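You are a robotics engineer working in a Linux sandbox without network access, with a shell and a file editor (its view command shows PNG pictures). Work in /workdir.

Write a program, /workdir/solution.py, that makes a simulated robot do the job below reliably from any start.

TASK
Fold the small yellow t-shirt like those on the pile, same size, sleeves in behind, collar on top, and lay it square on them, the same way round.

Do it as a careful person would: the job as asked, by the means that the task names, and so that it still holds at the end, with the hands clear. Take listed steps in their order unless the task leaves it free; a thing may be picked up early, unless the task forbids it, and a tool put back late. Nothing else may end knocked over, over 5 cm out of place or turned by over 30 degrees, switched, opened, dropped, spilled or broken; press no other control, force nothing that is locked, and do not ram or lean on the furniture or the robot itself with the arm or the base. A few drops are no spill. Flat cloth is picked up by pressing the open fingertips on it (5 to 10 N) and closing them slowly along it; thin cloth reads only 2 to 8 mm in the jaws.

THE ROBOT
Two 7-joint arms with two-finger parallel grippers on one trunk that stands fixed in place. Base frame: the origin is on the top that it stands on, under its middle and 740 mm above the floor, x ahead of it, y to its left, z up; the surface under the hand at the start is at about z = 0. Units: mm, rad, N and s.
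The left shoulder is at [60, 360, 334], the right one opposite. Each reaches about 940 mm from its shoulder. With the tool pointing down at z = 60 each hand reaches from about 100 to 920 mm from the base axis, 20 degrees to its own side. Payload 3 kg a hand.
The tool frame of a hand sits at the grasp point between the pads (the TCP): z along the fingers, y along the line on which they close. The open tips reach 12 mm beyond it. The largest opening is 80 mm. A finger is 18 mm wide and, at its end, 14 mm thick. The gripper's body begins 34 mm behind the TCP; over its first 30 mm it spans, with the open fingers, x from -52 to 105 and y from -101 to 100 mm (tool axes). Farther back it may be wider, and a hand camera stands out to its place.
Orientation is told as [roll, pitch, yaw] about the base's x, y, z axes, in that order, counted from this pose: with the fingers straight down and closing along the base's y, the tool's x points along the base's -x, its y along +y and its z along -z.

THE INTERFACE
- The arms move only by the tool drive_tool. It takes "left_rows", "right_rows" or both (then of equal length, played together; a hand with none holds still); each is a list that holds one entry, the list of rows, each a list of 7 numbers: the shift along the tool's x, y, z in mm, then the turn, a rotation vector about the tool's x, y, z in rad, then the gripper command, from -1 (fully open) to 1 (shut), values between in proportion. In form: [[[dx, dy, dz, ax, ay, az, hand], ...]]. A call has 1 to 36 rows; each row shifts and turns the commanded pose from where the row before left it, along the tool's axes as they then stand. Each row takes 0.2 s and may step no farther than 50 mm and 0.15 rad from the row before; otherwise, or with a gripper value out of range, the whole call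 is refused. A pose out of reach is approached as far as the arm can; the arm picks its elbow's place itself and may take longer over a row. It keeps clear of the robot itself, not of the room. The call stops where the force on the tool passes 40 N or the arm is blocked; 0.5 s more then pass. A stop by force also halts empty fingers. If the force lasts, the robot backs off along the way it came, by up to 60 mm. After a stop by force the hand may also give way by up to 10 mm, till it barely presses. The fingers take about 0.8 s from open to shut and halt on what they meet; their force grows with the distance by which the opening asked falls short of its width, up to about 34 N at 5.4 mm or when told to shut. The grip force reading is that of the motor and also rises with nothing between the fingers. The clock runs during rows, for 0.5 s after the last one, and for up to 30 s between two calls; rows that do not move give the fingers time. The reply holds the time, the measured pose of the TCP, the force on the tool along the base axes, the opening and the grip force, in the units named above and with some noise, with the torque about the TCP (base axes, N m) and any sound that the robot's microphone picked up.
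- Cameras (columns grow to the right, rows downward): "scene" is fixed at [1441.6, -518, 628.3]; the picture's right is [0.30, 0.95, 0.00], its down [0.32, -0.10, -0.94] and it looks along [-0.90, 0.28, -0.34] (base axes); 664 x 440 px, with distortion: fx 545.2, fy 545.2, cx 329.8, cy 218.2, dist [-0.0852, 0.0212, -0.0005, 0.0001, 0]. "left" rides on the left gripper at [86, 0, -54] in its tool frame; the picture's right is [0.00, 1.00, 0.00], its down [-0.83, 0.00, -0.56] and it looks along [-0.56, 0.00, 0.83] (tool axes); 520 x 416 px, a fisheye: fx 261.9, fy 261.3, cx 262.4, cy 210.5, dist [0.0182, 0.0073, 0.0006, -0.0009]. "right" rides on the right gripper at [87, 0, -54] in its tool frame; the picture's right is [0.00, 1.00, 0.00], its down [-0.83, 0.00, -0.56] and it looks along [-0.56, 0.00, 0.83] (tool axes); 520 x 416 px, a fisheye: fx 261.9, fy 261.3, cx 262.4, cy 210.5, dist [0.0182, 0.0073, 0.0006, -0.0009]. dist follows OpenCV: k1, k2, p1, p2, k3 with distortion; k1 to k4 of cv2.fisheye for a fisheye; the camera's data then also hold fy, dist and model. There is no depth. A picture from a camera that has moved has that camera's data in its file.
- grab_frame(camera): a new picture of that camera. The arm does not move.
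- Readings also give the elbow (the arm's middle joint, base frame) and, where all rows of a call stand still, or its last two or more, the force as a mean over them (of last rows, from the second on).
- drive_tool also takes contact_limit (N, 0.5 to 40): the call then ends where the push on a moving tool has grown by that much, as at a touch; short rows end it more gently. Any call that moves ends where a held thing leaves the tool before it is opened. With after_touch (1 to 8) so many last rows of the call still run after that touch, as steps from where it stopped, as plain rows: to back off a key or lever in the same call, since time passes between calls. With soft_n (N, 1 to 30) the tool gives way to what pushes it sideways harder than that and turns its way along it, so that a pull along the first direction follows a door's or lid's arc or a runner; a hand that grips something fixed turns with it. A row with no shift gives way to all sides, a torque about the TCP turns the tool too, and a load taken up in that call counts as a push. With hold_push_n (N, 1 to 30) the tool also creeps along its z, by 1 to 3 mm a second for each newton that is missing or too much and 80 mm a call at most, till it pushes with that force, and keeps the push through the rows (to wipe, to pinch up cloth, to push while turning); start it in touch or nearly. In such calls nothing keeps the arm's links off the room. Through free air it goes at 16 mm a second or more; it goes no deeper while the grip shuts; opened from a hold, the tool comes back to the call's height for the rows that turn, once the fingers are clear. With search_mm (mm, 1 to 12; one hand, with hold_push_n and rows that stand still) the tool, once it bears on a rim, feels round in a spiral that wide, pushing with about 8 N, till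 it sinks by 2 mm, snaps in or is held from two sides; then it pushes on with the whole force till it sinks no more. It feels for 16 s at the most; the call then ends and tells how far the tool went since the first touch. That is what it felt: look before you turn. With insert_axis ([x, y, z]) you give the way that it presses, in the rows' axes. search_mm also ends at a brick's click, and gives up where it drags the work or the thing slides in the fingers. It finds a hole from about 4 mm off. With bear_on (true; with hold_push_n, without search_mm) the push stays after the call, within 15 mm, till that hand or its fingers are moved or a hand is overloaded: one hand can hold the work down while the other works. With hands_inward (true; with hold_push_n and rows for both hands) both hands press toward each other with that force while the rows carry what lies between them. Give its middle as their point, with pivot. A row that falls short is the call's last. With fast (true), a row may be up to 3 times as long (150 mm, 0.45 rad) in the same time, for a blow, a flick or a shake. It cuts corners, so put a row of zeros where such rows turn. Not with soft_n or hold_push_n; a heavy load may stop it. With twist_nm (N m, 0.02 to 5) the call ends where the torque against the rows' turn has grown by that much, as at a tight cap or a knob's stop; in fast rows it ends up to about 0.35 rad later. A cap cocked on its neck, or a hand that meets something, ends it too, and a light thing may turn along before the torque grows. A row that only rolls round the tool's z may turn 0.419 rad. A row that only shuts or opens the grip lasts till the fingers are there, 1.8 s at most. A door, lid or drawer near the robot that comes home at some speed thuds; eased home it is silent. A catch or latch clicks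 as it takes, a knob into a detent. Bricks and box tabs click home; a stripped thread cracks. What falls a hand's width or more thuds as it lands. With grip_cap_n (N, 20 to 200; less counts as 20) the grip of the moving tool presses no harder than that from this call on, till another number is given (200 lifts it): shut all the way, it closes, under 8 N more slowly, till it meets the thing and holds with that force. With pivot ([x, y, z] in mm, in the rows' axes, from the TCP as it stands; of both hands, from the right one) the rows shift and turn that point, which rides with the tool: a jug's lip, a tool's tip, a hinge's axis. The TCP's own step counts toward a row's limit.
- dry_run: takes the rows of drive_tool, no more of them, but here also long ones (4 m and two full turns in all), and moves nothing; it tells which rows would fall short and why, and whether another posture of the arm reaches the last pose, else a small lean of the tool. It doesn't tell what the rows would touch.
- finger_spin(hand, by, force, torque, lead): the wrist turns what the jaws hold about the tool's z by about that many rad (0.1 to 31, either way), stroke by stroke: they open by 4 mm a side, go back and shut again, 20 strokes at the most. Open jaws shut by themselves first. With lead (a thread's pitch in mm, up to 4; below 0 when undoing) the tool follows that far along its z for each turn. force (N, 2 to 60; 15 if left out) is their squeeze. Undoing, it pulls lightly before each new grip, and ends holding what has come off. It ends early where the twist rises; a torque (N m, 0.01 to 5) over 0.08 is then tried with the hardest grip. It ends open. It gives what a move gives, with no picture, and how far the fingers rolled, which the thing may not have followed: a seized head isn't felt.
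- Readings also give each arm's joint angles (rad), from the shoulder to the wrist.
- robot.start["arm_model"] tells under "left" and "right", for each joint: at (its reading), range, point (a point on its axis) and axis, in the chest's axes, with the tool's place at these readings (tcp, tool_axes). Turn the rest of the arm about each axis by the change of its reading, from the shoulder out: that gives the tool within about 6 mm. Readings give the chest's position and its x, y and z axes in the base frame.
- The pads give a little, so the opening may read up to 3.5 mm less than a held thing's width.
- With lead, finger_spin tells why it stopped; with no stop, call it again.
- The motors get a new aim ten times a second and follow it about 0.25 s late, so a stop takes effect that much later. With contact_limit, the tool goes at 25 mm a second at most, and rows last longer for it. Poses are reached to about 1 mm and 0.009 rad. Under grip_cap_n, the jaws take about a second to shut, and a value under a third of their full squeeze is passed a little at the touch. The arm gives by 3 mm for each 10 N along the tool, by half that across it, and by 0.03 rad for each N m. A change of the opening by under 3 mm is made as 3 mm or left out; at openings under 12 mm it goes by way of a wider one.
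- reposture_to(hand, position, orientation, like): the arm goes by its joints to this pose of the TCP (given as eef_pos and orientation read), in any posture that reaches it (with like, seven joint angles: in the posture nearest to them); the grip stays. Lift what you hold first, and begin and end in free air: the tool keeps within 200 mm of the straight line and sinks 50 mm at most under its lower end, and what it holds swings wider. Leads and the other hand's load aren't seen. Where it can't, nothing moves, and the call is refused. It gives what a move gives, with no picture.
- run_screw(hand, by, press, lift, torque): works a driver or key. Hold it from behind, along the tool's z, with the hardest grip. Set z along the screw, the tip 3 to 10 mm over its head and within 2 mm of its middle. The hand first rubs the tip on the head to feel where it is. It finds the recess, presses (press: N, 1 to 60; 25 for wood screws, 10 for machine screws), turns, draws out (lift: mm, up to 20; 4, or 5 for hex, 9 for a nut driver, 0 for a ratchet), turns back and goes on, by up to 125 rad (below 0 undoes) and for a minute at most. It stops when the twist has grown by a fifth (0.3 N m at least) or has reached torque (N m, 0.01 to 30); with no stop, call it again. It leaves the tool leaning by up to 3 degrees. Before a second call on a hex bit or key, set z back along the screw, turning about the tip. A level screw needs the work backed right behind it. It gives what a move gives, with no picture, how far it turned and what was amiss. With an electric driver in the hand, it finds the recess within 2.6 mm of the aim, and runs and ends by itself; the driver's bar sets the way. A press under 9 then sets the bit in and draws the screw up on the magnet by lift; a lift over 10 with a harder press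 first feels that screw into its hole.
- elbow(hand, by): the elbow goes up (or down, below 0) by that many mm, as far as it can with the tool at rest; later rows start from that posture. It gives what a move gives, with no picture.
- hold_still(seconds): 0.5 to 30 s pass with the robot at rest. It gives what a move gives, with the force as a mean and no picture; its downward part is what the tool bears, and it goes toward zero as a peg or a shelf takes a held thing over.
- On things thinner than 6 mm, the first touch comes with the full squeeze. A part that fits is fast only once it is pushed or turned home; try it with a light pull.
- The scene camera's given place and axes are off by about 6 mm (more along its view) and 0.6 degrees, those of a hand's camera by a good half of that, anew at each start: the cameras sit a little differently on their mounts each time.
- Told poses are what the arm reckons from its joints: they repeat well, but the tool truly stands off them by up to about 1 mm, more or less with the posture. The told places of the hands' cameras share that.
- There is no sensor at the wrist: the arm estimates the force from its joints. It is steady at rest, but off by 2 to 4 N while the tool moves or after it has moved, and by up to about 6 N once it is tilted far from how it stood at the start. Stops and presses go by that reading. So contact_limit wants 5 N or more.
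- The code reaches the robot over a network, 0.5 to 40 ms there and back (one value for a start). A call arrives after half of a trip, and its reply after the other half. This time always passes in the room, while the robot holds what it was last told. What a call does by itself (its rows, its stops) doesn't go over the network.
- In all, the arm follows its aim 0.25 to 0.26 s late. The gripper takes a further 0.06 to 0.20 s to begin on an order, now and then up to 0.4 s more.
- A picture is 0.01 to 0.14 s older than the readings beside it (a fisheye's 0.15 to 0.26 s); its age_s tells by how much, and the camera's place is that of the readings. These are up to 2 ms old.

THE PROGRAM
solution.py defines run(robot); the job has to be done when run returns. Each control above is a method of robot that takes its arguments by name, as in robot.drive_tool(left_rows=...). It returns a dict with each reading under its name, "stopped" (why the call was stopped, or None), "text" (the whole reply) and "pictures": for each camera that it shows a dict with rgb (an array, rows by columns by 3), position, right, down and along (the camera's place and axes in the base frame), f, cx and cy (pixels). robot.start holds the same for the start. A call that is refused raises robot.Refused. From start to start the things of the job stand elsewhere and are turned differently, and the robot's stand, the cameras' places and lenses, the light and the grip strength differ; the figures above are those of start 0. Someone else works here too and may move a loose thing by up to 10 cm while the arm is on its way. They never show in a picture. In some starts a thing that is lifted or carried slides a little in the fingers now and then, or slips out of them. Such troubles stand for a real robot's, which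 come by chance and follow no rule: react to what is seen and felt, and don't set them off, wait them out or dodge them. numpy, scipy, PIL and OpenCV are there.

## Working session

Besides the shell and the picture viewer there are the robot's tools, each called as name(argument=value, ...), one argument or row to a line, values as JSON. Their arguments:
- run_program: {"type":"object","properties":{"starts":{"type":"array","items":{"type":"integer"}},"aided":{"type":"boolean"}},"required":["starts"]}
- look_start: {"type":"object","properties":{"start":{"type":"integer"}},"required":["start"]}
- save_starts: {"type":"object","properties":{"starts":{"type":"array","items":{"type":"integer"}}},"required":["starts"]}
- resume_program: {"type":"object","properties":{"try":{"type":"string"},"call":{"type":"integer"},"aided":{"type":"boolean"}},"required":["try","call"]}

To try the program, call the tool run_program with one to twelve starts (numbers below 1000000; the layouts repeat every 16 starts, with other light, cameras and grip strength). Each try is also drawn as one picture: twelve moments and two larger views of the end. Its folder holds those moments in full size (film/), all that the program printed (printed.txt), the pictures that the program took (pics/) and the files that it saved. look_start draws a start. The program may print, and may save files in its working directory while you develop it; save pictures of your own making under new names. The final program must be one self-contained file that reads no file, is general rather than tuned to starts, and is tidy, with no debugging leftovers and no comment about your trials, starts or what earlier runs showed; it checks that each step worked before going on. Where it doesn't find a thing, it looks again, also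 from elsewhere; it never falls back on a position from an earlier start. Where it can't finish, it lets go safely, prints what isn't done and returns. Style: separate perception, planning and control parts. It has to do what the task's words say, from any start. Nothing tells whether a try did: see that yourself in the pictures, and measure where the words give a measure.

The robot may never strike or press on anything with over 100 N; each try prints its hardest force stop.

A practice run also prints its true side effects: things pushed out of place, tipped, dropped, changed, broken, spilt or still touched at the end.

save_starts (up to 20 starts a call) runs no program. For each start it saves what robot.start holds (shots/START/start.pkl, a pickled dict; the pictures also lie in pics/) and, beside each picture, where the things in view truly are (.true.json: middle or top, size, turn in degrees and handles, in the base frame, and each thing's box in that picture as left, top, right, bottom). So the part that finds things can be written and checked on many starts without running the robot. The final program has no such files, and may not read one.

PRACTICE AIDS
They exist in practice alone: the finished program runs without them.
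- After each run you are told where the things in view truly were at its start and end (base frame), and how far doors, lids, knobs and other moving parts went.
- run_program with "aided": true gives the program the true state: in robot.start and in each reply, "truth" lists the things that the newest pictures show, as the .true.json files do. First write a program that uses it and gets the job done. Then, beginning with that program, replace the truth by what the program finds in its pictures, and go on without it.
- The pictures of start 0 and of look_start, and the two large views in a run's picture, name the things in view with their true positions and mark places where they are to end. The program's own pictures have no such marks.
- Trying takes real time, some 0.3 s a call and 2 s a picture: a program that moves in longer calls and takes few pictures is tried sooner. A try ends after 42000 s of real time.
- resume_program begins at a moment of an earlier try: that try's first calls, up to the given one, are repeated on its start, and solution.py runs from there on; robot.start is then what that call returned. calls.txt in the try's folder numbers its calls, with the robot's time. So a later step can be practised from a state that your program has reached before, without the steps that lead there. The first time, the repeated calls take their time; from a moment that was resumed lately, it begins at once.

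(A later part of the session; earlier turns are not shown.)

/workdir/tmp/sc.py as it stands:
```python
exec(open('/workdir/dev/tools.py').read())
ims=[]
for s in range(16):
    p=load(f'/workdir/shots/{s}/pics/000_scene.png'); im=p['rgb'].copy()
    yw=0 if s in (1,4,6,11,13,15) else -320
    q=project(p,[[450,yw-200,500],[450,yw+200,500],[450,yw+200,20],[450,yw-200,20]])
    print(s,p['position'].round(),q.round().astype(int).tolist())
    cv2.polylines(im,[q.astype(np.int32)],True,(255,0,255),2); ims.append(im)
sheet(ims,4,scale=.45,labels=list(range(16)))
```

```bash
cd /workdir; cat sim/acts.py sim/try.py tmp/pre.py; cat dev/v2.py dev/sc.py dev/build.py
```

```text
"""Actions without arms."""
import numpy as np, cv2, sys, time
from scipy import ndimage
import cloth as K
from cloth import X, V, UV, KEYS
exec(open('/workdir/src/10_geometry.py').read()); exec(open('/workdir/dev/cam.py').read()); exec(open('/workdir/src/25_pattern.py').read())
G = {h: K.Grip() for h in HANDS}; POSE = {h: np.array([300., 0, 300, 0]) for h in HANDS}
RNG = np.random.default_rng(0); SHOTS = []


def reset(seed, edge=500, vary=True):
    global RNG
    RNG = np.random.default_rng(seed)
    for g in G.values(): g.drop()
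    K.set_boxes([((0, 0, -500), (3000, 3000, 500), 0)])
    if vary: K.material(RNG.uniform(15, 24), RNG.uniform(.35, .8), RNG.uniform(.5, .9))
    K.crumple(RNG)
    K.set_boxes([((edge - 1000, 0, -20), (1000, 3000, 20), 0)])


def settle(most=1.2):
    for k in range(int(most / .1)):
        K.advance(5)
        if k and np.abs(V[:, :3]).max() < 25: break


def move(ways, speed=240.):
    """ways: hand -> list of (x, y, z[, yaw])"""
    track = {h: [POSE[h]] for h in ways}
    for pts in zip(*ways.values()):
        goal = {h: np.r_[p, track[h][-1][len(p):]] for h, p in zip(ways, pts)}
        n = max(1, int(np.ceil(max(max(norm(goal[h][:3] - track[h][-1][:3]) / speed, abs(goal[h][3] - track[h][-1][3]) / .68) for h in ways) / .04)))
        for h in ways: track[h] += list(np.linspace(track[h][-1], goal[h], n + 1)[1:])
    for h in ways:
        t = np.array([track[h][0]] * 3 + track[h] + [track[h][-1]] * 10); track[h] = ndimage.uniform_filter1d(t, 6, axis=0, mode='nearest')
    for row in zip(*track.values()):
        for h, p in zip(ways, row): POSE[h] = p; G[h].aim(p[:3], rpy(0, 0, p[3]))
        K.advance(2)


def pinch(grabs, gap=44, most=None):
    for h, (p, yaw) in grabs.items():
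        n = K.layers_at(p) * 2 // K.LAYERS; floor = 0
        POSE[h] = np.array([p[0], p[1], 12 + min(n, 6) * 1.8 + floor, yaw])
        G[h].take(POSE[h][:3], rpy(0, 0, yaw), gap, (most or RNG.choice([2, 4, 4])) * K.LAYERS // 2)
    for s in np.linspace(0, 1, 9)[1:]:
        for h in grabs: G[h].shut(s); G[h].aim(POSE[h][:3], rpy(0, 0, POSE[h][3]))
        K.advance(2)
    return all(len(G[h].idx) for h in grabs)


def release(*hands):
    for h in hands: G[h].drop()
    settle()


def picture():
    x = X[:, :3].astype(float); shape = (int((BOX[1] - BOX[0]) / RES), int((BOX[3] - BOX[2]) / RES))
    scr = np.column_stack([to_cell(x[:, :2])[:, ::-1], 2000 - x[:, 2]])
    m, col, _ = K.draw(scr, np.array([0, 0, 1e5]), shape)
    im = np.zeros(shape + (3,), np.uint8); im[:] = (100, 125, 170); im[m] = col
    return im, ndimage.binary_fill_holes(m)


def shot(tag, view=0, marks=()):
    im = K.top_view(size=640, view=view); c = (X[:, :2].min(0) + X[:, :2].max(0)) / 2
    for p in marks: cv2.circle(im, tuple(int(v) for v in ((np.array(p[:2]) - c) / 2 + 160)[::-1]), 4, (255, 0, 0), 2)
    SHOTS.append((im, tag))


def show(cols, scale=.62):
    K.sheet([s[0] for s in SHOTS], cols, [s[1] for s in SHOTS], scale)


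def cover():
    return picture()[1].sum() * RES ** 2 / (2 * cv2.contourArea(np.array(K.HALF, np.float32)))


def held(h):
    w = G[h].where()
    return None if w is None else np.round(w).astype(int).tolist()


def taut(a='left', b='right'):
    """how far apart the hands can be"""
    return norm(UV[G[a].idx][:, None] - UV[G[b].idx]).min() + 14


def farthest(m, p):
    c = outline(m); return c[np.argmax(norm(c - np.array(p[:2])))]


def grab(m, p, along=0):
    u = inward(m, p)
    return (p + u * 10, angle_of(u) - np.pi / 2) if along else (p + u * 20, angle_of(u))


def corner(k):
    return X[KEYS[k], :3].astype(float)


def where(v, u):
    k = np.argsort(norm(UV - [v, u]) + 100 * (K.SIDE < 0))[:6]
    A = np.linalg.lstsq(np.c_[UV[k], np.ones(6)], X[k, :3], rcond=None)[0]
    return (np.r_[v, u, 1] @ A)[:2]


def arc(g, to, rise=0.85, z0=16, z1=28, n=6):
    r = norm(to - g) / 2
    return [at(g + (to - g) * (1 - np.cos(t)) / 2, z0 + (z1 - z0) * t / np.pi + rise * r * np.sin(t)) for t in np.linspace(0, np.pi, n + 1)[1:]]


def measure():
    m = picture()[1]; pts = to_mm(np.argwhere(m)).astype(np.float32)
    (cx, cy), (a, b), ang = cv2.minAreaRect(pts)
    return '%dx%d f%.2f z%d' % (min(a, b), max(a, b), m.sum() * RES ** 2 / ((a + 2) * (b + 2)), X[:, 2].max())


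def save():
    return X.copy()


def restore(s):
    for g in G.values(): g.drop()
    K.place(s[:, :3])


def shake(hands, step, times=4, fast=3):
    """rows of 0.2 s to and fro, followed with lag"""
    base = {h: POSE[h].copy() for h in hands}
    t = np.r_[0, np.tile([1, 0], times), 0, 0, 0]; t = np.interp(np.arange(0, len(t) - 1, .1), np.arange(len(t)), t)
    for k in range(2): t = ndimage.uniform_filter1d(t, 5, mode='nearest')
    for s in t:
        for h in hands: G[h].aim(base[h][:3] + s * np.array(step), rpy(0, 0, base[h][3]))
        K.advance(1)


def front_area():
    x = X[:, :3].astype(float); scr = np.column_stack([(x[:, 1] - x[:, 1].min()) / 2 + 3, (x[:, 2].max() - x[:, 2]) / 2 + 3, 2000 - x[:, 0]])
    return K.draw(scr, np.array([1e5, 0, 0]), (300, 300))[0].sum() * 4 / SHIRT.area


def name(h):
    if not len(G[h].idx): return 'none'
    uv = UV[G[h].idx]
    if norm(uv - uv.mean(0)).max() > 48: return 'dirty'
    v, u = uv.mean(0); s = '+' if v > 0 else '-'; v = abs(v)
    return ('H' + s if u < 45 and v > 100 else 'hem' if u < 45 else 'S' + s if v > 185 else 'sh' + s if u > 320 and v > 95 else 'N' + s if u > 360 else 'side' if v > 120 else 'mid')
"""The program on a stand-in robot with stand-in cloth. usage: try.py START [SEED]"""
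import pickle, sys, os, json, builtins, time
sys.path.insert(0, '/workdir/sim')
import cloth as K
from cloth import X, V, UV, KEYS
exec(open(os.environ.get('PROG', '/workdir/solution.py')).read())
exec(open('/workdir/dev/coll.py').read())
PILES = {0:(284,188,60),1:(324,456,86),2:(343,318,113),3:(261,118,115),4:(291,416,117),5:(259,178,71),6:(299,481,85),7:(342,236,83),8:(258,98,123),9:(316,295,64),10:(310,245,77),11:(349,407,86),12:(304,263,90),13:(333,419,66),14:(313,217,83),15:(238,542,98)}
say = builtins.print
class Fake:
    class Refused(Exception): pass
    def __init__(s, sid, seed):
        s.start = pickle.load(open(f'/workdir/shots/{sid}/start.pkl', 'rb')); s.st = dict(s.start); s.sid = sid; s.n = 0
        s.cmd = {h: (np.array(s.st[h + '_eef_pos']), rpy(*s.st[h + '_orientation'])) for h in HANDS}
        s.ch = {h: Chain(h, s.start['arm_model'][h], np.array([0, 0, 334.])) for h in HANDS}
        s.q = {h: np.array(s.st[h + '_joint angles']) for h in HANDS}
        s.rng = np.random.default_rng(seed); s.g = {h: K.Grip() for h in HANDS}; s.w = {h: 80. for h in HANDS}; s.w0 = dict(s.w); s.shut = {h: False for h in HANDS}
        s.edge, s.end = (464, -555) if sid in (6, 15) else (514, -750); s.pile = PILES[sid]
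        K.material(s.rng.uniform(17, 23), s.rng.uniform(.4, .7), s.rng.uniform(.5, .9))
        c = [t for t in json.load(open(f'/workdir/shots/{sid}/pics/000_scene.true.json'))['things'] if 'yellow' in t['name']][0]['centre']
        K.crumple(s.rng, (min(c[0], 330), min(c[1], s.pile[1] - 290)))
        K.set_boxes([((s.edge - 1000, 0, -20), (1000, 3000, 20), 0), ((s.pile[0], s.pile[1], 0), (114, 94, 42), np.radians(s.pile[2] - 90))])
        s.rays = {}; s.start['truth'] = s.truth(); s.frames = []; s.hist = {h: [s.cmd[h][0]] * 5 for h in HANDS}
    def truth(s):
        return [{'name': 'yellow', 'own_corners': X[KEYS[:4], :3].tolist(), 'neck': X[KEYS[4], :3].tolist(), 'lies_open': 0, 'top_z': float(X[:, 2].max())}]
    def on_pile(s, xy):
        l = turned(xy - np.array(s.pile[:2]), -np.radians(s.pile[2] - 90)); return (abs(l[..., 0]) < 114) & (abs(l[..., 1]) < 94), l
    def floor(s, p, R):
        return max(12 + 42 * s.on_pile(q)[0] + 3.6 / K.LAYERS * min(K.layers_at(q), 6 * K.LAYERS // 2) for q in (p[:2] + R[:2, 1] * 25, p[:2] - R[:2, 1] * 25))
    def out(s, tag, worst=None):
        s.n += 1; notes = []; pull = 0
        if all(len(g.idx) for g in s.g.values()):
            pull = max(0, norm(s.cmd['left'][0] - s.cmd['right'][0]) - norm(UV[s.g['left'].idx][:, None] - UV[s.g['right'].idx]).min() - 10) * 0.12
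        for h in HANDS:
            p, R = s.cmd[h]; x, f, pts, ax = (v[0] for v in s.ch[h].forward(s.q[h][None]))
            s.st.update({h + '_eef_pos': p.round(1).tolist(), h + '_orientation': Rotation.from_matrix(R @ DOWN).as_euler('xyz').tolist(), h + '_joint angles': s.q[h].tolist(), h + '_elbow': pts[3].round().tolist(),
                h + '_ft_force': (pull * unit(s.cmd[OTHER[h]][0] - p) + s.rng.normal(0, .5, 3)).round(1).tolist(), h + '_grip_width': max(s.w[h], s.g[h].layers * 4 / K.LAYERS)})
            if norm(x - p) > 10: notes.append('%s SHORT %d' % (h, norm(x - p)))
            if np.minimum(s.q[h] - s.ch[h].range[:, 0], s.ch[h].range[:, 1] - s.q[h]).min() < 0.02: notes.append('%s joints %s' % (h, s.q[h].round(2)))
        worst = worst or clearance(s.ch, s.q['left'], s.q['right'])
        if worst[0] < 12: notes.append('clear %d %s' % worst)
        if notes: say('call', s.n, tag, s.cmd['left'][0].round(), s.cmd['right'][0].round(), notes)
        return dict(s.st, text='')
    def tick(s, pose, gap):
        for h in HANDS:
            s.hist[h] = s.hist[h][1:] + [pose[h][0]]; p, R = np.mean(s.hist[h], 0), pose[h][1]
            if h in gap:
                if (gap[h] < 1 or gap[h] < s.w[h] - 3 and p[2] < s.floor(p, R) + 6) and not s.shut[h]:
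                    s.shut[h] = True; s.w0[h] = max(s.w[h], 5)
                    if p[2] < s.floor(p, R) + 6: s.g[h].take(p, R, s.w[h], (s.rng.choice(s.plies) if s.w[h] < 52 else 12) * K.LAYERS // 2)
                s.w[h] += np.clip(gap[h] - s.w[h], -4, 4)
                if gap[h] > s.w[h] + 1 and s.w[h] > 6: s.shut[h] = False; s.g[h].drop()
                if s.shut[h] and len(s.g[h].idx): s.g[h].shut(np.clip(1 - s.w[h] / s.w0[h], 0, 1))
            s.g[h].aim(p, R)
        if any(len(g.idx) for g in s.g.values()) or np.abs(V[:, :3]).max() > 12 and s.st['time_s'] < s.last + 2: K.advance(2)
        if any(len(g.idx) for g in s.g.values()): s.last = s.st['time_s']
        s.st['time_s'] += .04
    last = 0; plies = [2, 4, 4]
    def drive_tool(s, **kw):
        rows = {h: np.array(kw[h + '_rows'][0]) for h in HANDS if h + '_rows' in kw}; n = len(next(iter(rows.values()))); assert n <= 36
        if 'hold_push_n' in kw:
            for h in rows:
                p, R = s.cmd[h]; p = p + R[:, 2] * min((p[2] - s.floor(p, R)) / -R[2, 2], 80); s.cmd[h] = p, R; s.hist[h] = [p] * 5
            s.st['time_s'] += 1.5
        worst = (999, ''); big = 3 if kw.get('fast') else 1; s.st['stopped'] = None
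        for i in range(n):
            old = dict(s.cmd); gap = {h: 40 * (1 - rows[h][i][6]) for h in rows}
            for h in rows:
                p, R = s.cmd[h]; r = rows[h][i]
                assert norm(r[:3]) <= 50 * big and norm(r[3:6]) <= .15 * big
                p, R = p + R @ r[:3], R @ Rotation.from_rotvec(r[3:6]).as_matrix()
                if 'contact_limit' in kw and p[2] < s.floor(p, R): p[2] = s.floor(p, R); s.st['stopped'] = 'as was asked'
                s.cmd[h] = p, R; s.q[h] = s.ch[h].step(s.q[h][None], p, R[None])[0]
            for t in np.arange(1, 6) / 5:
                s.tick({h: (old[h][0] + (s.cmd[h][0] - old[h][0]) * t, old[h][1] @ Rotation.from_rotvec(t * turn_between(old[h][1], s.cmd[h][1])).as_matrix()) for h in HANDS}, gap)
            while all(norm(rows[h][i][:6]) < 1e-6 for h in rows) and any(abs(s.w[h] - gap[h]) > .1 for h in rows): s.tick(s.cmd, gap)
            worst = min(worst, clearance(s.ch, s.q['left'], s.q['right']))
            if s.st['stopped']: break
        for k in range(12): s.tick(s.cmd, gap)
        return s.out('drive', worst)
    def elbow(s, hand, by):
        q = s.q[hand].copy()
        for k in range(10):
            q[2] *= 0.6; q = s.ch[hand].step(q[None], s.cmd[hand][0], s.cmd[hand][1][None], held=[2])[0]
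        s.q[hand] = q; s.st['time_s'] += 1.5; s.st['stopped'] = None
        return s.out('elbow')
    def hold_still(s, **k): return s.out('still')
    def reposture_to(s, hand, position, orientation, like):
        s.cmd[hand] = np.array(position), rpy(*orientation); s.q[hand] = np.array(like); s.st['time_s'] += 2.5; s.st['stopped'] = None
        return s.out('reposture')
    def grab_frame(s, camera):
        if camera == 'scene': s.n += 1; return {'pictures': s.start['pictures'], 'truth': s.truth()}
        s.n += 1; d = dict(s.start['pictures'][camera]); p, R = s.cmd[camera]
        d.update(position=p + R @ [86, 0, -54], right=R[:, 1], down=R @ [-.83, 0, -.558], along=R @ [-.558, 0, .83], dist=[0, 0, 0, 0])
        if camera not in s.rays:
            u, v = np.meshgrid((np.arange(520) - d['cx']) / d['f'], (np.arange(416) - d['cy']) / d['fy']); t = np.hypot(u, v) + 1e-9
            s.rays[camera] = np.dstack([u / t * np.sin(t), v / t * np.sin(t), np.cos(t)])
        ray = s.rays[camera] @ np.array([d['right'], d['down'], d['along']]); o = d['position']
        hit = lambda z: o[:2] + ray[..., :2] * ((z - o[2]) / np.minimum(ray[..., 2:], -1e-3))
        im = np.zeros((416, 520, 3)); im[:] = (150, 125, 100); g = hit(0)
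        im[(g[..., 0] < s.edge) & (g[..., 1] > s.end) & (g[..., 1] < 850)] = (100, 125, 170)
        for z in (0, 10, 20, 30, 42):
            m, l = s.on_pile(hit(z)); im[m] = (130, 45, 40) if z < 21 else (205, 205, 200)
        im[m & (l[..., 0] > 30) & (abs(l[..., 1]) < 48 - (110 - l[..., 0]) * .4)] = (90, 140, 110)
        for h in HANDS: im[norm(g - SHOULDER[h][:2]) < 75] = 225
        col, row, _ = project(d, X[:, :3].astype(float)); dist = norm(X[:, :3] - o)
        m, c, _ = K.draw(np.column_stack([col, row, dist]), o, (416, 520)); im[m] = c
        d['rgb'] = np.clip(im + s.rng.normal(0, 2, im.shape), 0, 255).astype(np.uint8)
        return {'pictures': {camera: d}, 'truth': s.truth()}
sid = int(sys.argv[1]); seed = int(sys.argv[2]) if len(sys.argv) > 2 else 0
out = '/workdir/tmp/fake/f%d_start%d' % (seed, sid); os.system('rm -rf %s; mkdir -p %s' % (out, out)); os.chdir(out)
F = Fake(sid, seed); t0 = time.time()
if len(sys.argv) > 3: exec(sys.argv[3])
run(F); say('calls', F.n, 'time %.0f real %.0f' % (F.st['time_s'], time.time() - t0))
K.flat(np.array([290.,-330]),-np.pi/2+.05,1); X[:,0]=np.maximum(X[:,0],X[:,0]); K.advance(10)
for h in HANDS:
    F.reposture_to(h,[340,-330+130*SIDE[h],430],[0,0,LAY_YAW[h]],F.ch[h].upright(np.array([340,-330+130*SIDE[h],430.]),rpy(0,0,LAY_YAW[h]),LAY_YAW[h])); F.start.update(F.st)
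import sys,glob,os,cv2,numpy as np
# usage: v2.py RUNDIRGLOB scale cols [first last]
fs=sum([sorted(glob.glob(d+'/v[0-9]*.png')) for g in sys.argv[1].split(',') for d in sorted(glob.glob(('/workdir/tmp/fake/' if g[0]=='f' else '/workdir/runs/')+g+'*'))],[])
sc=float(sys.argv[2]); cols=int(sys.argv[3]); lo,hi=(int(sys.argv[4]),int(sys.argv[5])) if len(sys.argv)>5 else (0,99); W=int(os.environ.get('W',280)); ims=[]
for f in fs:
    if not lo<=int(os.path.basename(f)[1:3])<=hi: continue
    im=cv2.imread(f); b,g,r=np.moveaxis(im.astype(float),2,0); m=((g-b)/(g+b+8)>.22)&(r>g); m[285:]=0
    c=int(np.clip(np.percentile(np.nonzero(m)[1],[1,99]).mean() if m.any() else 400,W//2,im.shape[1]-W//2))
    im=cv2.resize(im[65:290,c-W//2:c+W//2],None,fx=sc,fy=sc,interpolation=cv2.INTER_CUBIC if sc>1 else cv2.INTER_AREA)
    cv2.putText(im,f.split('/')[-2].replace('_start',':')+' '+os.path.basename(f)[1:-4],(3,13),0,.45,(0,0,255),1); ims.append(im)
ims+=[ims[0]*0]*(-len(ims)%cols)
cv2.imwrite('/workdir/tmp/a.png',np.vstack([np.hstack(ims[k:k+cols]) for k in range(0,len(ims),cols)]))
import sys,cv2,json,glob,numpy as np
# usage: sc.py RUNDIR cols halfwidth_mm  N:x,y,z ...
d=glob.glob('/workdir/runs/'+sys.argv[1]+'*')[0]+'/pics/'; cols=int(sys.argv[2]); half=float(sys.argv[3]); ims=[]
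for a in sys.argv[4:]:
    n,p=a.split(':'); f=glob.glob(d+'%03d_*.json'%int(n))[0]; c=json.load(open(f)); im=cv2.imread(f[:-4]+'png')
    r=np.array(eval(p),float)-c['position']; x,y,z=(r@c[k] for k in ('right','down','along'))
    s=1/z if 'scene' in f else np.arctan2(np.hypot(x,y),z)/np.hypot(x,y)
    u,v=x*s*c['f']+c['cx'],y*s*c['f']+c['cy']; k=190/(half*c['f']/np.linalg.norm(r))
    im=cv2.warpAffine(im,np.array([[k,0,190-k*u],[0,k,150-k*v]]),(380,300),flags=cv2.INTER_CUBIC); cv2.putText(im,n,(3,13),0,.45,(0,0,255),1); ims.append(im)
ims+=[ims[0]*0]*(-len(ims)%cols)
cv2.imwrite('/workdir/tmp/a.png',np.vstack([np.hstack(ims[k:k+cols]) for k in range(0,len(ims),cols)]))
import sys, json, pickle
model = json.dumps(pickle.load(open('/workdir/shots/0/start.pkl', 'rb'))['arm_model'])
open('/workdir/solution.py', 'w').write(''.join(open(f).read() for f in sys.argv[1:]).replace('MODELHERE', model))
compile(open('/workdir/solution.py').read(), 's', 'exec')
```

```bash
cd /workdir; cat sim/cloth.py | head -330
```

```text
"""A stand-in cloth (position-based, small steps) for trying out strategies offline."""
import os
import numpy as np, cv2
from scipy.spatial import Delaunay
from jit import array, kernel, macro

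LAYERS = int(os.environ.get('LAYERS', 2))
STEP = float(os.environ.get('STEP', 23))
HALF = [(0, 0), (155, 0), (152, 244), (188, 236), (239, 306), (148, 380), (52, 418), (28, 406), (0, 403)]
OPEN_EDGE = {0, 3, 6, 7}


def build():
    pts, opens = [], []
    for k, (a, b) in enumerate(zip(HALF[:-1], HALF[1:])):
        a, b = np.array(a, float), np.array(b, float)
        n = max(1, int(round(np.linalg.norm(b - a) / STEP)))
        for i in range(n):
            pts.append(a + (b - a) * i / n); opens.append(k in OPEN_EDGE and (i > 0 or k == 0 or k - 1 in OPEN_EDGE))
    pts.append(np.array(HALF[-1], float)); opens.append(True)
    ring = np.array(pts + [p * [-1, 1] for p in pts[-2:0:-1]]); opens = np.array(opens + opens[-2:0:-1])
    poly = ring.astype(np.float32).reshape(-1, 1, 2)
    rng = np.random.default_rng(1); inner = []
    for r, u in enumerate(np.arange(STEP * .87, 415, STEP * .87)):
        for v in np.arange(-12, 13) * STEP + (r % 2) * STEP / 2:
            if cv2.pointPolygonTest(poly, (float(v), float(u)), True) > STEP * .55: inner.append((v, u))
    uv = np.vstack([ring, inner]); nb = len(ring)
    for it in range(6):
        tri = Delaunay(uv).simplices
        tri = tri[[cv2.pointPolygonTest(poly, tuple(map(float, c)), True) > 1.5 for c in uv[tri].mean(1)]]
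        acc, cnt = np.zeros_like(uv), np.zeros(len(uv))
        for i in range(3):
            np.add.at(acc, tri[:, i], uv[tri].mean(1)); np.add.at(cnt, tri[:, i], 1)
        if it < 5: uv[nb:] = (acc / np.maximum(cnt, 1)[:, None])[nb:]
    a, b, c = (uv[tri[:, i]] for i in range(3))
    flip = (b - a)[:, 0] * (c - a)[:, 1] - (b - a)[:, 1] * (c - a)[:, 0] < 0
    tri[flip] = tri[flip][:, ::-1]
    side = np.zeros(len(uv)); tside = np.ones(len(tri))
    if LAYERS == 2:
        free = np.r_[opens, np.ones(len(uv) - nb, bool)]
        twin = np.arange(len(uv)); twin[free] = len(uv) + np.arange(free.sum())
        side = np.r_[free * 1., -np.ones(free.sum())]
        back = twin[tri][:, ::-1]; back = back[(back >= len(uv)).any(1)]
        uv = np.vstack([uv, uv[free]]); tside = np.r_[tside, -np.ones(len(back))]; tri = np.vstack([tri, back])
    edges = {}
    for t, (a, b, c) in enumerate(tri):
        for i, j, k in ((a, b, c), (b, c, a), (c, a, b)): edges.setdefault((min(i, j), max(i, j)), []).append((k, tside[t]))
    bends, weights = [], []
    for (i, j), o in edges.items():
        for s in (1, -1):
            q = [k for k, f in o if f == s]
            if len(q) == 2:
                P = uv[[i, j, q[0], q[1]]]
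                cot = lambda u, v: (u @ v) / abs(u[0] * v[1] - u[1] * v[0])
                e0, e1, e2, e3, e4 = P[1] - P[0], P[2] - P[0], P[3] - P[0], P[2] - P[1], P[3] - P[1]
                c1, c2, c3, c4 = cot(e0, e1), cot(e0, e2), cot(-e0, e3), cot(-e0, e4)
                area = (abs(e0[0] * e1[1] - e0[1] * e1[0]) + abs(e0[0] * e2[1] - e0[1] * e2[0])) / 2
                bends.append((i, j, q[0], q[1])); weights.append(np.array([c3 + c4, c1 + c2, -c1 - c3, -c2 - c4]) / np.sqrt(area))
    return uv, side, tri, tside, np.array(list(edges)), np.array(bends), np.array(weights)


UV, SIDE, TRIS, TSIDE, EDGES, BENDS, BWEIGHT = build()
NV, NT, NE, NB = len(UV), len(TRIS), len(EDGES), len(BENDS)
NE2, NB4, MAXC = 2 * NE, 4 * NB, 120000
X, P, V, GOAL = (array(n, 'v', NV) for n in ('X', 'P', 'V', 'GOAL'))
W = array('W', 'f', NV)
E = array('E', 'i', NE2); E[:] = EDGES.ravel()
L = array('L', 'f', NE2); L[::2] = np.linalg.norm(UV[EDGES[:, 0]] - UV[EDGES[:, 1]], axis=1)
T = array('T', 'i', 3 * NT); T[:] = TRIS.ravel()
B = array('B', 'i', NB4); B[:] = BENDS.ravel()
BW = array('BW', 'f', NB4); BW[:] = BWEIGHT.ravel()
LO, HI = array('LO', 'v', NE + NT + NV), array('HI', 'v', NE + NT + NV)
ORD = array('ORD', 'i', NE + NT + NV); KLO = array('KLO', 'f', NE + NT + NV); KHI = array('KHI', 'f', NE + NT + NV)
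SLO, SHI = array('SLO', 'v', NE + NT + NV), array('SHI', 'v', NE + NT + NV)
CVT, CEE = array('CVT', 'i', 2 * MAXC), array('CEE', 'i', 2 * MAXC)
MVT, MEE = array('MVT', 'i', NV * NT), array('MEE', 'i', NE * NE)
CI, CW, CN = array('CI', 'i', 4 * MAXC), array('CW', 'f', 4 * MAXC), array('CN', 'v', 4 * MAXC)
N = array('N', 'i', 16)            # 0 vt candidates, 1 ee candidates, 2 contacts, 3 stamp, 4 substeps left to the goal, 5 boxes
Q = array('Q', 'f', 16)            # 0 thickness, 1 mu cloth, 2 mu table, 3 bend, 4 air, 5 margin
BOXES = array('BOXES', 'v', 16)    # centre, half size, x axis, y axis
DT = 0.001
N[3] = 10
NTV = NT + NV


@macro
def near_vt():
    a = X[ia]
    e1 = X[ib] - a
    e2 = X[ic] - a
    r = X[iv] - a
    n = cross(e1, e2)
    nn = 1.0 / (sq(n) + 1e-6)
    wb = dot(cross(r, e2), n) * nn
    wc = dot(cross(e1, r), n) * nn
    wa = 1.0 - wb - wc
    n = n * sqrt(nn)
    d = dot(r, n)
    inside = min(wa, min(wb, wc))


@macro
def near_ee():
    a = X[iv]
    e1 = X[ia] - a
    r = X[ib]
    e2 = X[ic] - r
    r = r - a
    n = cross(e1, e2)
    n2 = sq(n)
    nn = 1.0 / (n2 + 1e-6)
    wb = dot(cross(r, e2), n) * nn
    wc = dot(cross(r, e1), n) * nn
    n = n * sqrt(nn)
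    d = -dot(r, n)
    inside = min(min(wb, 1.0 - wb), min(wc, 1.0 - wc))


@kernel
def boxes():
    m = Q[5] * 0.5
    for k in range(NE):
        a = X[E[2 * k]]
        b = X[E[2 * k + 1]]
        LO[k] = min(a, b) - m
        HI[k] = max(a, b) + m
    for k in range(NT):
        a = X[T[3 * k]]
        b = X[T[3 * k + 1]]
        c = X[T[3 * k + 2]]
        LO[k + NE] = min(min(a, b), c) - m
        HI[k + NE] = max(max(a, b), c) + m
    for k in range(NV):
        LO[k + (NE + NT)] = X[k] - m
        HI[k + (NE + NT)] = X[k] + m


@kernel
def broad():
    m = Q[5]
    c = 0
    for p in range(NE):
        lo = SLO[p]
        hi = SHI[p]
        far = KHI[p]
        for q in range(p + 1, NE):
            if KLO[q] > far:
                break
            if top(max(lo - SHI[q], SLO[q] - hi)) > 0.0:
                continue
            k = ORD[p]
            l = ORD[q]
            if k > l:
                k = ORD[q]
                l = ORD[p]
            iv = E[2 * k]
            ia = E[2 * k + 1]
            ib = E[2 * l]
            ic = E[2 * l + 1]
            if iv == ib or iv == ic or ia == ib or ia == ic:
                continue
            near_ee()
            if abs(d) < m and inside > -0.4 and c < 2 * MAXC - 2:
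                CEE[c] = k
                CEE[c + 1] = l
                c += 2
    N[1] = c
    c = 0
    for p in range(NE, NE + NTV):
        lo = SLO[p]
        hi = SHI[p]
        far = KHI[p]
        for q in range(p + 1, NE + NTV):
            if KLO[q] > far:
                break
            if top(max(lo - SHI[q], SLO[q] - hi)) > 0.0:
                continue
            k = ORD[p]
            iv = ORD[q]
            if k > iv:
                k = ORD[q]
                iv = ORD[p]
            if k >= NT or iv < NT:
                continue
            iv -= NT
            ia = T[3 * k]
            ib = T[3 * k + 1]
            ic = T[3 * k + 2]
            if iv == ia or iv == ib or iv == ic:
                continue
            near_vt()
            if abs(d) < m and inside > -0.5 and c < 2 * MAXC - 2:
                CVT[c] = iv
                CVT[c + 1] = k
                c += 2
    N[0] = c


@macro
def remember():
    sg = 1
    if d < 0.0:
        sg = -1
    if old >= stamp - 1 and d > -give:
        sg = 1
    if old <= 1 - stamp and d < give:
        sg = -1


@kernel
def narrow():
    stamp = N[3] + 1
    N[3] = stamp
    give = Q[0] * 1.5 + 2.0
    reach = Q[0] + 3.5
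    c = 0
    for p in range(0, N[0], 2):
        iv = CVT[p]
        k = CVT[p + 1]
        ia = T[3 * k]
        ib = T[3 * k + 1]
        ic = T[3 * k + 2]
        near_vt()
        if abs(d) > reach or inside < -0.15:
            continue
        k = iv * NT + k
        old = MVT[k]
        remember()
        MVT[k] = sg * stamp
        if inside > -0.03:
            CI[c] = iv
            CI[c + 1] = ia
            CI[c + 2] = ib
            CI[c + 3] = ic
            CW[c] = 1.0
            CW[c + 1] = -wa
            CW[c + 2] = -wb
            CW[c + 3] = -wc
            CN[c] = n * float(sg)
            c += 4
    for p in range(0, N[1], 2):
        k = CEE[p]
        l = CEE[p + 1]
        iv = E[2 * k]
        ia = E[2 * k + 1]
        ib = E[2 * l]
        ic = E[2 * l + 1]
        near_ee()
        if abs(d) > reach or inside < -0.15 or n2 < 0.03 * sq(e1) * sq(e2):
            continue
        k = k * NE + l
        old = MEE[k]
        remember()
        MEE[k] = sg * stamp
        if inside > 0.0 and c < 4 * MAXC - 4:
            CI[c] = iv
            CI[c + 1] = ia
            CI[c + 2] = ib
            CI[c + 3] = ic
            CW[c] = 1.0 - wb
            CW[c + 1] = wb
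            CW[c + 2] = wc - 1.0
            CW[c + 3] = -wc
            CN[c] = n * float(sg)
            c += 4
    N[2] = c


@macro
def stretch():
    i = E[k]
    j = E[k + 1]
    d = X[j] - X[i]
    wi = W[i]
    wj = W[j]
    a = 1.0 - L[k] / sqrt(sq(d) + 1e-6)
    d = d * (max(a, a * Q[7]) / (wi + wj + 1e-6))
    X[i] += d * wi
    X[j] -= d * wj


@kernel
def steps():
    h = Q[0]
    for s in range(4):
        left = float(N[4])
        N[4] = N[4] - 1
        for i in range(NV):
            P[i] = X[i]
            if W[i] > 0.0:
                X[i] += (V[i] * (1.0 - Q[4] * DT) - vec(0., 0., 9810.) * DT) * DT
            else:
                X[i] += (GOAL[i] - X[i]) / left
        for k in range(0, NB4, 4):
            i = B[k]
            j = B[k + 1]
            l = B[k + 2]
            m = B[k + 3]
            a = BW[k]
            b = BW[k + 1]
            c = BW[k + 2]
            e = BW[k + 3]
            d = (X[i] * a + X[j] * b + X[l] * c + X[m] * e) * Q[3] + ((X[i] - P[i]) * a + (X[j] - P[j]) * b + (X[l] - P[l]) * c + (X[m] - P[m]) * e) * Q[6]
            X[i] -= d * (a * W[i])
            X[j] -= d * (b * W[j])
            X[l] -= d * (c * W[l])
            X[m] -= d * (e * W[m])
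        for k in range(0, NE2, 2):
            stretch()
        for k in range(NE2 - 2, -1, -2):
            stretch()
        for k in range(0, N[2], 4):
            i = CI[k]
            j = CI[k + 1]
            l = CI[k + 2]
            m = CI[k + 3]
            a = CW[k]
            b = CW[k + 1]
            c = CW[k + 2]
            e = CW[k + 3]
            n = CN[k]
            r = X[i] * a + X[j] * b + X[l] * c + X[m] * e
            pen = h - dot(r, n)
            if pen > 0.0:
                pen = min(pen, 0.25)
                r -= P[i] * a + P[j] * b + P[l] * c + P[m] * e
                r -= n * dot(r, n)
                d = (n * pen - r * min(1.0, Q[1] * pen / sqrt(sq(r) + 1e-12))) / (a * a * W[i] + b * b * W[j] + c * c * W[l] + e * e * W[m] + 0.05)
                X[i] += d * (a * W[i])
                X[j] += d * (b * W[j])
```

```bash
cd /workdir; for d in runs/*; do echo $d $(ls $d | tr '\n' ' ' | cut -c1-200) "pics:" $(ls $d/pics 2>/dev/null | wc -l) "film:" $(ls $d/film 2>/dev/null| wc -l); done | tail -42; ls shots; cat runs/022_start12/log.txt
```

```text
runs/007_start12 calls.txt film.png printed.txt solution.py v01_start.png v02_trail.png v03_trail.png pics: 0 film: 0
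runs/007_start2 calls.txt film.png printed.txt solution.py v01_start.png v02_trail.png v03_trail.png pics: 0 film: 0
runs/007_start7 calls.txt film.png printed.txt solution.py v01_start.png v02_trail.png v03_trail.png pics: 0 film: 0
runs/007_start9 calls.txt film.png printed.txt solution.py v01_start.png v02_trail.png v03_trail.png pics: 0 film: 0
runs/008_start1 calls.txt film.png printed.txt solution.py pics: 0 film: 0
runs/008_start11 calls.txt film.png printed.txt solution.py pics: 0 film: 0
runs/008_start15 calls.txt film.png printed.txt solution.py pics: 0 film: 0
runs/008_start6 calls.txt film.png printed.txt solution.py pics: 0 film: 0
runs/009_start1 calls.txt film.png log.txt printed.txt solution.py v01_start.png v02_trail1.png v03_trail2.png v04_diag.png pics: 0 film: 0
runs/009_start11 calls.txt film.png log.txt printed.txt solution.py v01_start.png v02_trail1.png v03_trail2.png v04_diag.png pics: 0 film: 0
runs/009_start13 calls.txt film.png log.txt printed.txt solution.py v01_start.png v02_trail1.png v03_trail2.png v04_diag.png pics: 0 film: 0
runs/009_start15 calls.txt film.png log.txt printed.txt solution.py v01_start.png v02_trail1.png v03_trail2.png v04_diag.png pics: 0 film: 0
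runs/009_start4 calls.txt film.png log.txt printed.txt solution.py v01_start.png v02_trail1.png v03_trail2.png v04_diag.png pics: 0 film: 0
runs/009_start6 calls.txt film.png log.txt printed.txt solution.py v01_start.png v02_trail1.png v03_trail2.png v04_diag.png pics: 0 film: 0
runs/010_start13 calls.txt film.png log.txt printed.txt solution.py v01_flat.png pics: 0 film: 0
runs/011_start13 calls.txt film.png log.txt printed.txt solution.py v01_flat.png pics: 0 film: 0
runs/012_start15 calls.txt film.png log.txt printed.txt solution.py pics: 0 film: 0
runs/013_start13 calls.txt film.png log.txt printed.txt solution.py pics: 0 film: 0
runs/014_start0 calls.txt film.png log.txt printed.txt solution.py v01_start.png v02_trail1.png v03_trail2.png v04_diag.png v05_turn.png v06_foldA.png pics: 0 film: 0
runs/014_start15 calls.txt film.png log.txt printed.txt solution.py v01_start.png v02_trail1.png v03_trail2.png v04_diag.png v05_turn.png v06_foldA.png pics: 0 film: 0
runs/014_start2 calls.txt film.png log.txt printed.txt solution.py v01_start.png v02_trail1.png v03_trail2.png v04_diag.png v05_turn.png v06_foldA.png pics: 0 film: 0
runs/014_start3 calls.txt film.png log.txt printed.txt solution.py v01_start.png v02_trail1.png v03_trail2.png v04_diag.png v05_turn.png v06_foldA.png pics: 0 film: 0
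runs/014_start6 calls.txt film.png log.txt printed.txt solution.py v01_start.png v02_trail1.png v03_trail2.png v04_diag.png v05_turn.png v06_foldA.png pics: 0 film: 0
runs/014_start8 calls.txt film.png log.txt printed.txt solution.py v01_start.png v02_trail1.png v03_trail2.png v04_diag.png v05_turn.png v06_foldA.png pics: 0 film: 0
runs/015_start0 calls.txt film.png log.txt printed.txt solution.py v01_start.png v02_trail.png v03_diag.png pics: 0 film: 0
runs/015_start12 calls.txt film.png log.txt printed.txt solution.py v01_start.png v02_trail.png v03_diag.png v04_s1turn.png v05_side1.png v06_s2turn.png v07_side2.png pics: 0 film: 0
runs/015_start15 calls.txt film.png log.txt printed.txt solution.py v01_start.png v02_trail.png v03_diag.png pics: 0 film: 0
runs/015_start2 calls.txt film.png log.txt printed.txt solution.py v01_start.png v02_trail.png v03_diag.png v04_s1turn.png v05_side1.png v06_s2turn.png v07_side2.png pics: 0 film: 0
runs/015_start4 calls.txt film.png log.txt printed.txt solution.py v01_start.png v02_trail.png v03_diag.png pics: 0 film: 0
runs/015_start8 calls.txt film.png log.txt printed.txt solution.py v01_start.png v02_trail.png v03_diag.png v04_s1turn.png v05_side1.png v06_s2turn.png v07_side2.png v08_s3turn.png v09_side3.png v10_s4turn.png v11_si pics: 0 film: 0
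runs/016_start0 calls.txt film.png log.txt printed.txt solution.py v01_survey.png v02_p0_-555.png v03_p1_-697.png v04_p2_303.png v05_p3_652.png v06_p4_791.png v07_end_308.png pics: 0 film: 0
runs/016_start12 calls.txt film.png log.txt printed.txt solution.py v01_survey.png v02_p0_-536.png v03_p1_-559.png v04_p2_-235.png v05_p3_406.png v06_p4_751.png v07_end_614.png pics: 0 film: 0
runs/016_start15 calls.txt film.png log.txt printed.txt solution.py v01_survey.png v02_p0_-550.png v03_p1_38.png v04_p2_257.png v05_p3_81.png v06_p4_464.png v07_end_509.png pics: 0 film: 0
runs/016_start2 calls.txt film.png log.txt printed.txt solution.py v01_survey.png v02_p0_-540.png v03_p1_268.png v04_p2_525.png v05_p3_542.png v06_p4_467.png v07_end_556.png pics: 0 film: 0
runs/016_start4 calls.txt film.png log.txt printed.txt solution.py v01_survey.png v02_p0_-572.png v03_p1_-38.png v04_p2_-117.png v05_p3_-29.png pics: 0 film: 0
runs/016_start8 calls.txt film.png log.txt printed.txt solution.py v01_survey.png v02_p0_-570.png v03_p1_-212.png v04_p2_-285.png v05_p3_-315.png pics: 0 film: 0
runs/017_start12 calls.txt film.png log.txt printed.txt solution.py v01_preA_588.png v02_preB_703.png v03_preL_332.png v04_preC_-291.png v05_end.png pics: 0 film: 0
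runs/018_start12 calls.txt film.png log.txt printed.txt solution.py v01_preD.png v02_preC.png pics: 0 film: 0
runs/019_start12 calls.txt film.png log.txt printed.txt solution.py v01_preH.png pics: 0 film: 0
runs/020_start12 calls.txt film.png log.txt printed.txt solution.py v01_preL.png v02_top.png v03_preS.png pics: 0 film: 0
runs/021_start12 calls.txt film.png log.txt printed.txt solution.py v01_preZ.png pics: 0 film: 0
runs/022_start12 calls.txt film.png log.txt printed.txt solution.py v01_preZ.png v02_strip.png v03_end.png pics: 0 film: 0
0
1
10
11
12
13
14
15
2
3
4
5
6
7
8
9
   truth [[366, -113, 2], [208, -128, 7], [308, -459, 15], [447, -452, 6]] neck [216, -538, 6] open 0.68 top 26.0
   strain 0.53 l q[ 0.8  0.2 -0.3] real[ 0.8  0.2 -0.3] r q[-0.2 -0.3  0.9] real[-0.1 -0.3  0.9]
touched #5 t=148.2 real=31 l: [311, -133, 15] F[-0.6, 0.9, 0.9] w44.5 r: [331, -496, 17] F[1.8, -1.8, 1.3] w44.3
   !! #6 stopped in row 1 (right hand): the force on the tool passed its limit at 49 N (the readings are from after the stop); th [311.4, -133.3, 15.6] [331.1, -496.6, 16.7]
closed #6 t=148.8 real=37 l: [311, -133, 16] F[-0.5, -0.6, 0.0] w44.5 r: [331, -497, 17] F[-1.9, 0.7, 3.7] w44.1
again #7 t=150.7 real=62 l: [311, -134, 16] F[-0.7, -0.7, 0.4] w3.4 r: [331, -496, 17] F[-2.0, -0.9, 2.1] w3.4
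lifted #8 t=153.4 real=104 l: [430, -101, 400] F[-0.9, -0.7, -0.7] w3.4 r: [430, -468, 400] F[-0.8, 0.9, -2.4] w3.4
   strain 0.56 l q[ 0.7  0.4 -0.1] real[ 0.7  0.4 -0.1] r q[-0.1 -0.3 -0.2] real[-0.1 -0.3 -0.2]
drawn #9 t=157.2 real=154 l: [260, -103, 190] F[0.0, -1.0, -0.7] w3.4 r: [261, -468, 189] F[0.6, -2.1, 0.2] w3.4
   strain 0.04 l q[0.5 0.4 0.2] real[0.5 0.4 0.2] r q[ 0.  -0.3 -0.1] real[ 0.  -0.3 -0.1]
   strain 0.00 l q[0.5 0.3 0.2] real[0.5 0.3 0.2] r q[ 0.  -0.2 -0. ] real[-0.  -0.2 -0. ]
laid #15 t=160.9 real=211 l: [476, -102, 28] F[-0.6, -2.2, 1.0] w3.4 r: [476, -468, 27] F[-1.3, -1.3, 0.0] w3.4
   strain 0.00 l q[0.5 0.2 0.1] real[0.5 0.3 0.1] r q[ 0.  -0.2 -0. ] real[-0.  -0.2 -0. ]
   box 409.0 165.0 full 423.0 169.0 angle -89.2 centre [ 393. -295.]
   truth [[429, -88, 8], [375, -85, 2], [471, -408, 1], [384, -428, 10]] neck [378, -508, 2] open 0.5 top 28.0
   strain 0.21 l q[ 1.3 -0.1 -0.2] real[ 1.3 -0.1 -0.2] r q[ 0.6 -0.4  0.3] real[ 0.6 -0.3  0.3]
touched #25 t=176.1 real=280 l: [332, -285, 19] F[-1.0, -0.2, 0.7] w50.4 r: [452, -283, 19] F[0.4, -0.3, 1.2] w50.4
closed #26 t=181.8 real=367 l: [331, -286, 19] F[-0.9, -0.6, 3.9] w6.5 r: [452, -283, 19] F[-1.6, -3.3, 6.2] w7.0
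   strain 0.13 l q[ 1.9 -0.6 -0.8] real[ 1.8 -0.6 -0.8] r q[ 0.6 -0.4 -0. ] real[ 0.6 -0.4 -0. ]
hung #28 t=184.8 real=414 l: [329, -245, 320] F[-1.2, 0.2, -3.5] w6.3 r: [454, -243, 319] F[0.2, -0.6, -0.2] w6.8
   strain 0.27 l q[ 1.6 -0.8 -0.6] real[ 1.7 -0.8 -0.6] r q[ 0.6 -0.1  0.3] real[ 0.6 -0.1  0.3]
   strain 0.32 l q[ 1.1 -0.8 -0.6] real[ 1.1 -0.8 -0.6] r q[0.9 0.1 0.6] real[0.8 0.1 0.6]
   ~ elbow left t 192.8 [0.3, -0.8, -0.2, 2.7, -0.1, 1.4, -1.3]
   strain 0.49 l q[ 0.4 -0.3  0. ] real[ 0.4 -0.3  0. ] r q[0.9 0.2 1. ] real[0.9 0.2 1. ]
   strain 0.12 l q[ 0.4 -0.5  0.2] real[ 0.4 -0.4  0.2] r q[0.9 0.2 0.8] real[0.9 0.1 0.8]
   strain 0.04 l q[ 0.4 -0.4  0.4] real[ 0.3 -0.4  0.4] r q[0.8 0.1 0.8] real[0.8 0.1 0.7]
put #41 t=200.6 real=654 l: [412, 325, 74] F[-0.9, -1.9, 2.9] w4.8 r: [412, 200, 73] F[-1.6, -2.6, -0.1] w4.9
   strain 0.05 l q[ 0.4 -0.4  0.3] real[ 0.4 -0.4  0.3] r q[0.9 0.  0.6] real[0.9 0.  0.6]
   truth [[247, 177, 43], [229, 357, 52], [233, 273, 43], [244, 236, 51]] neck [191, 289, 44] open 0.33 top 80.0
   box 224.0 202.0 full 231.0 227.0 angle -2.4 centre [310. 264.]
pile (304, 263, 90)
```

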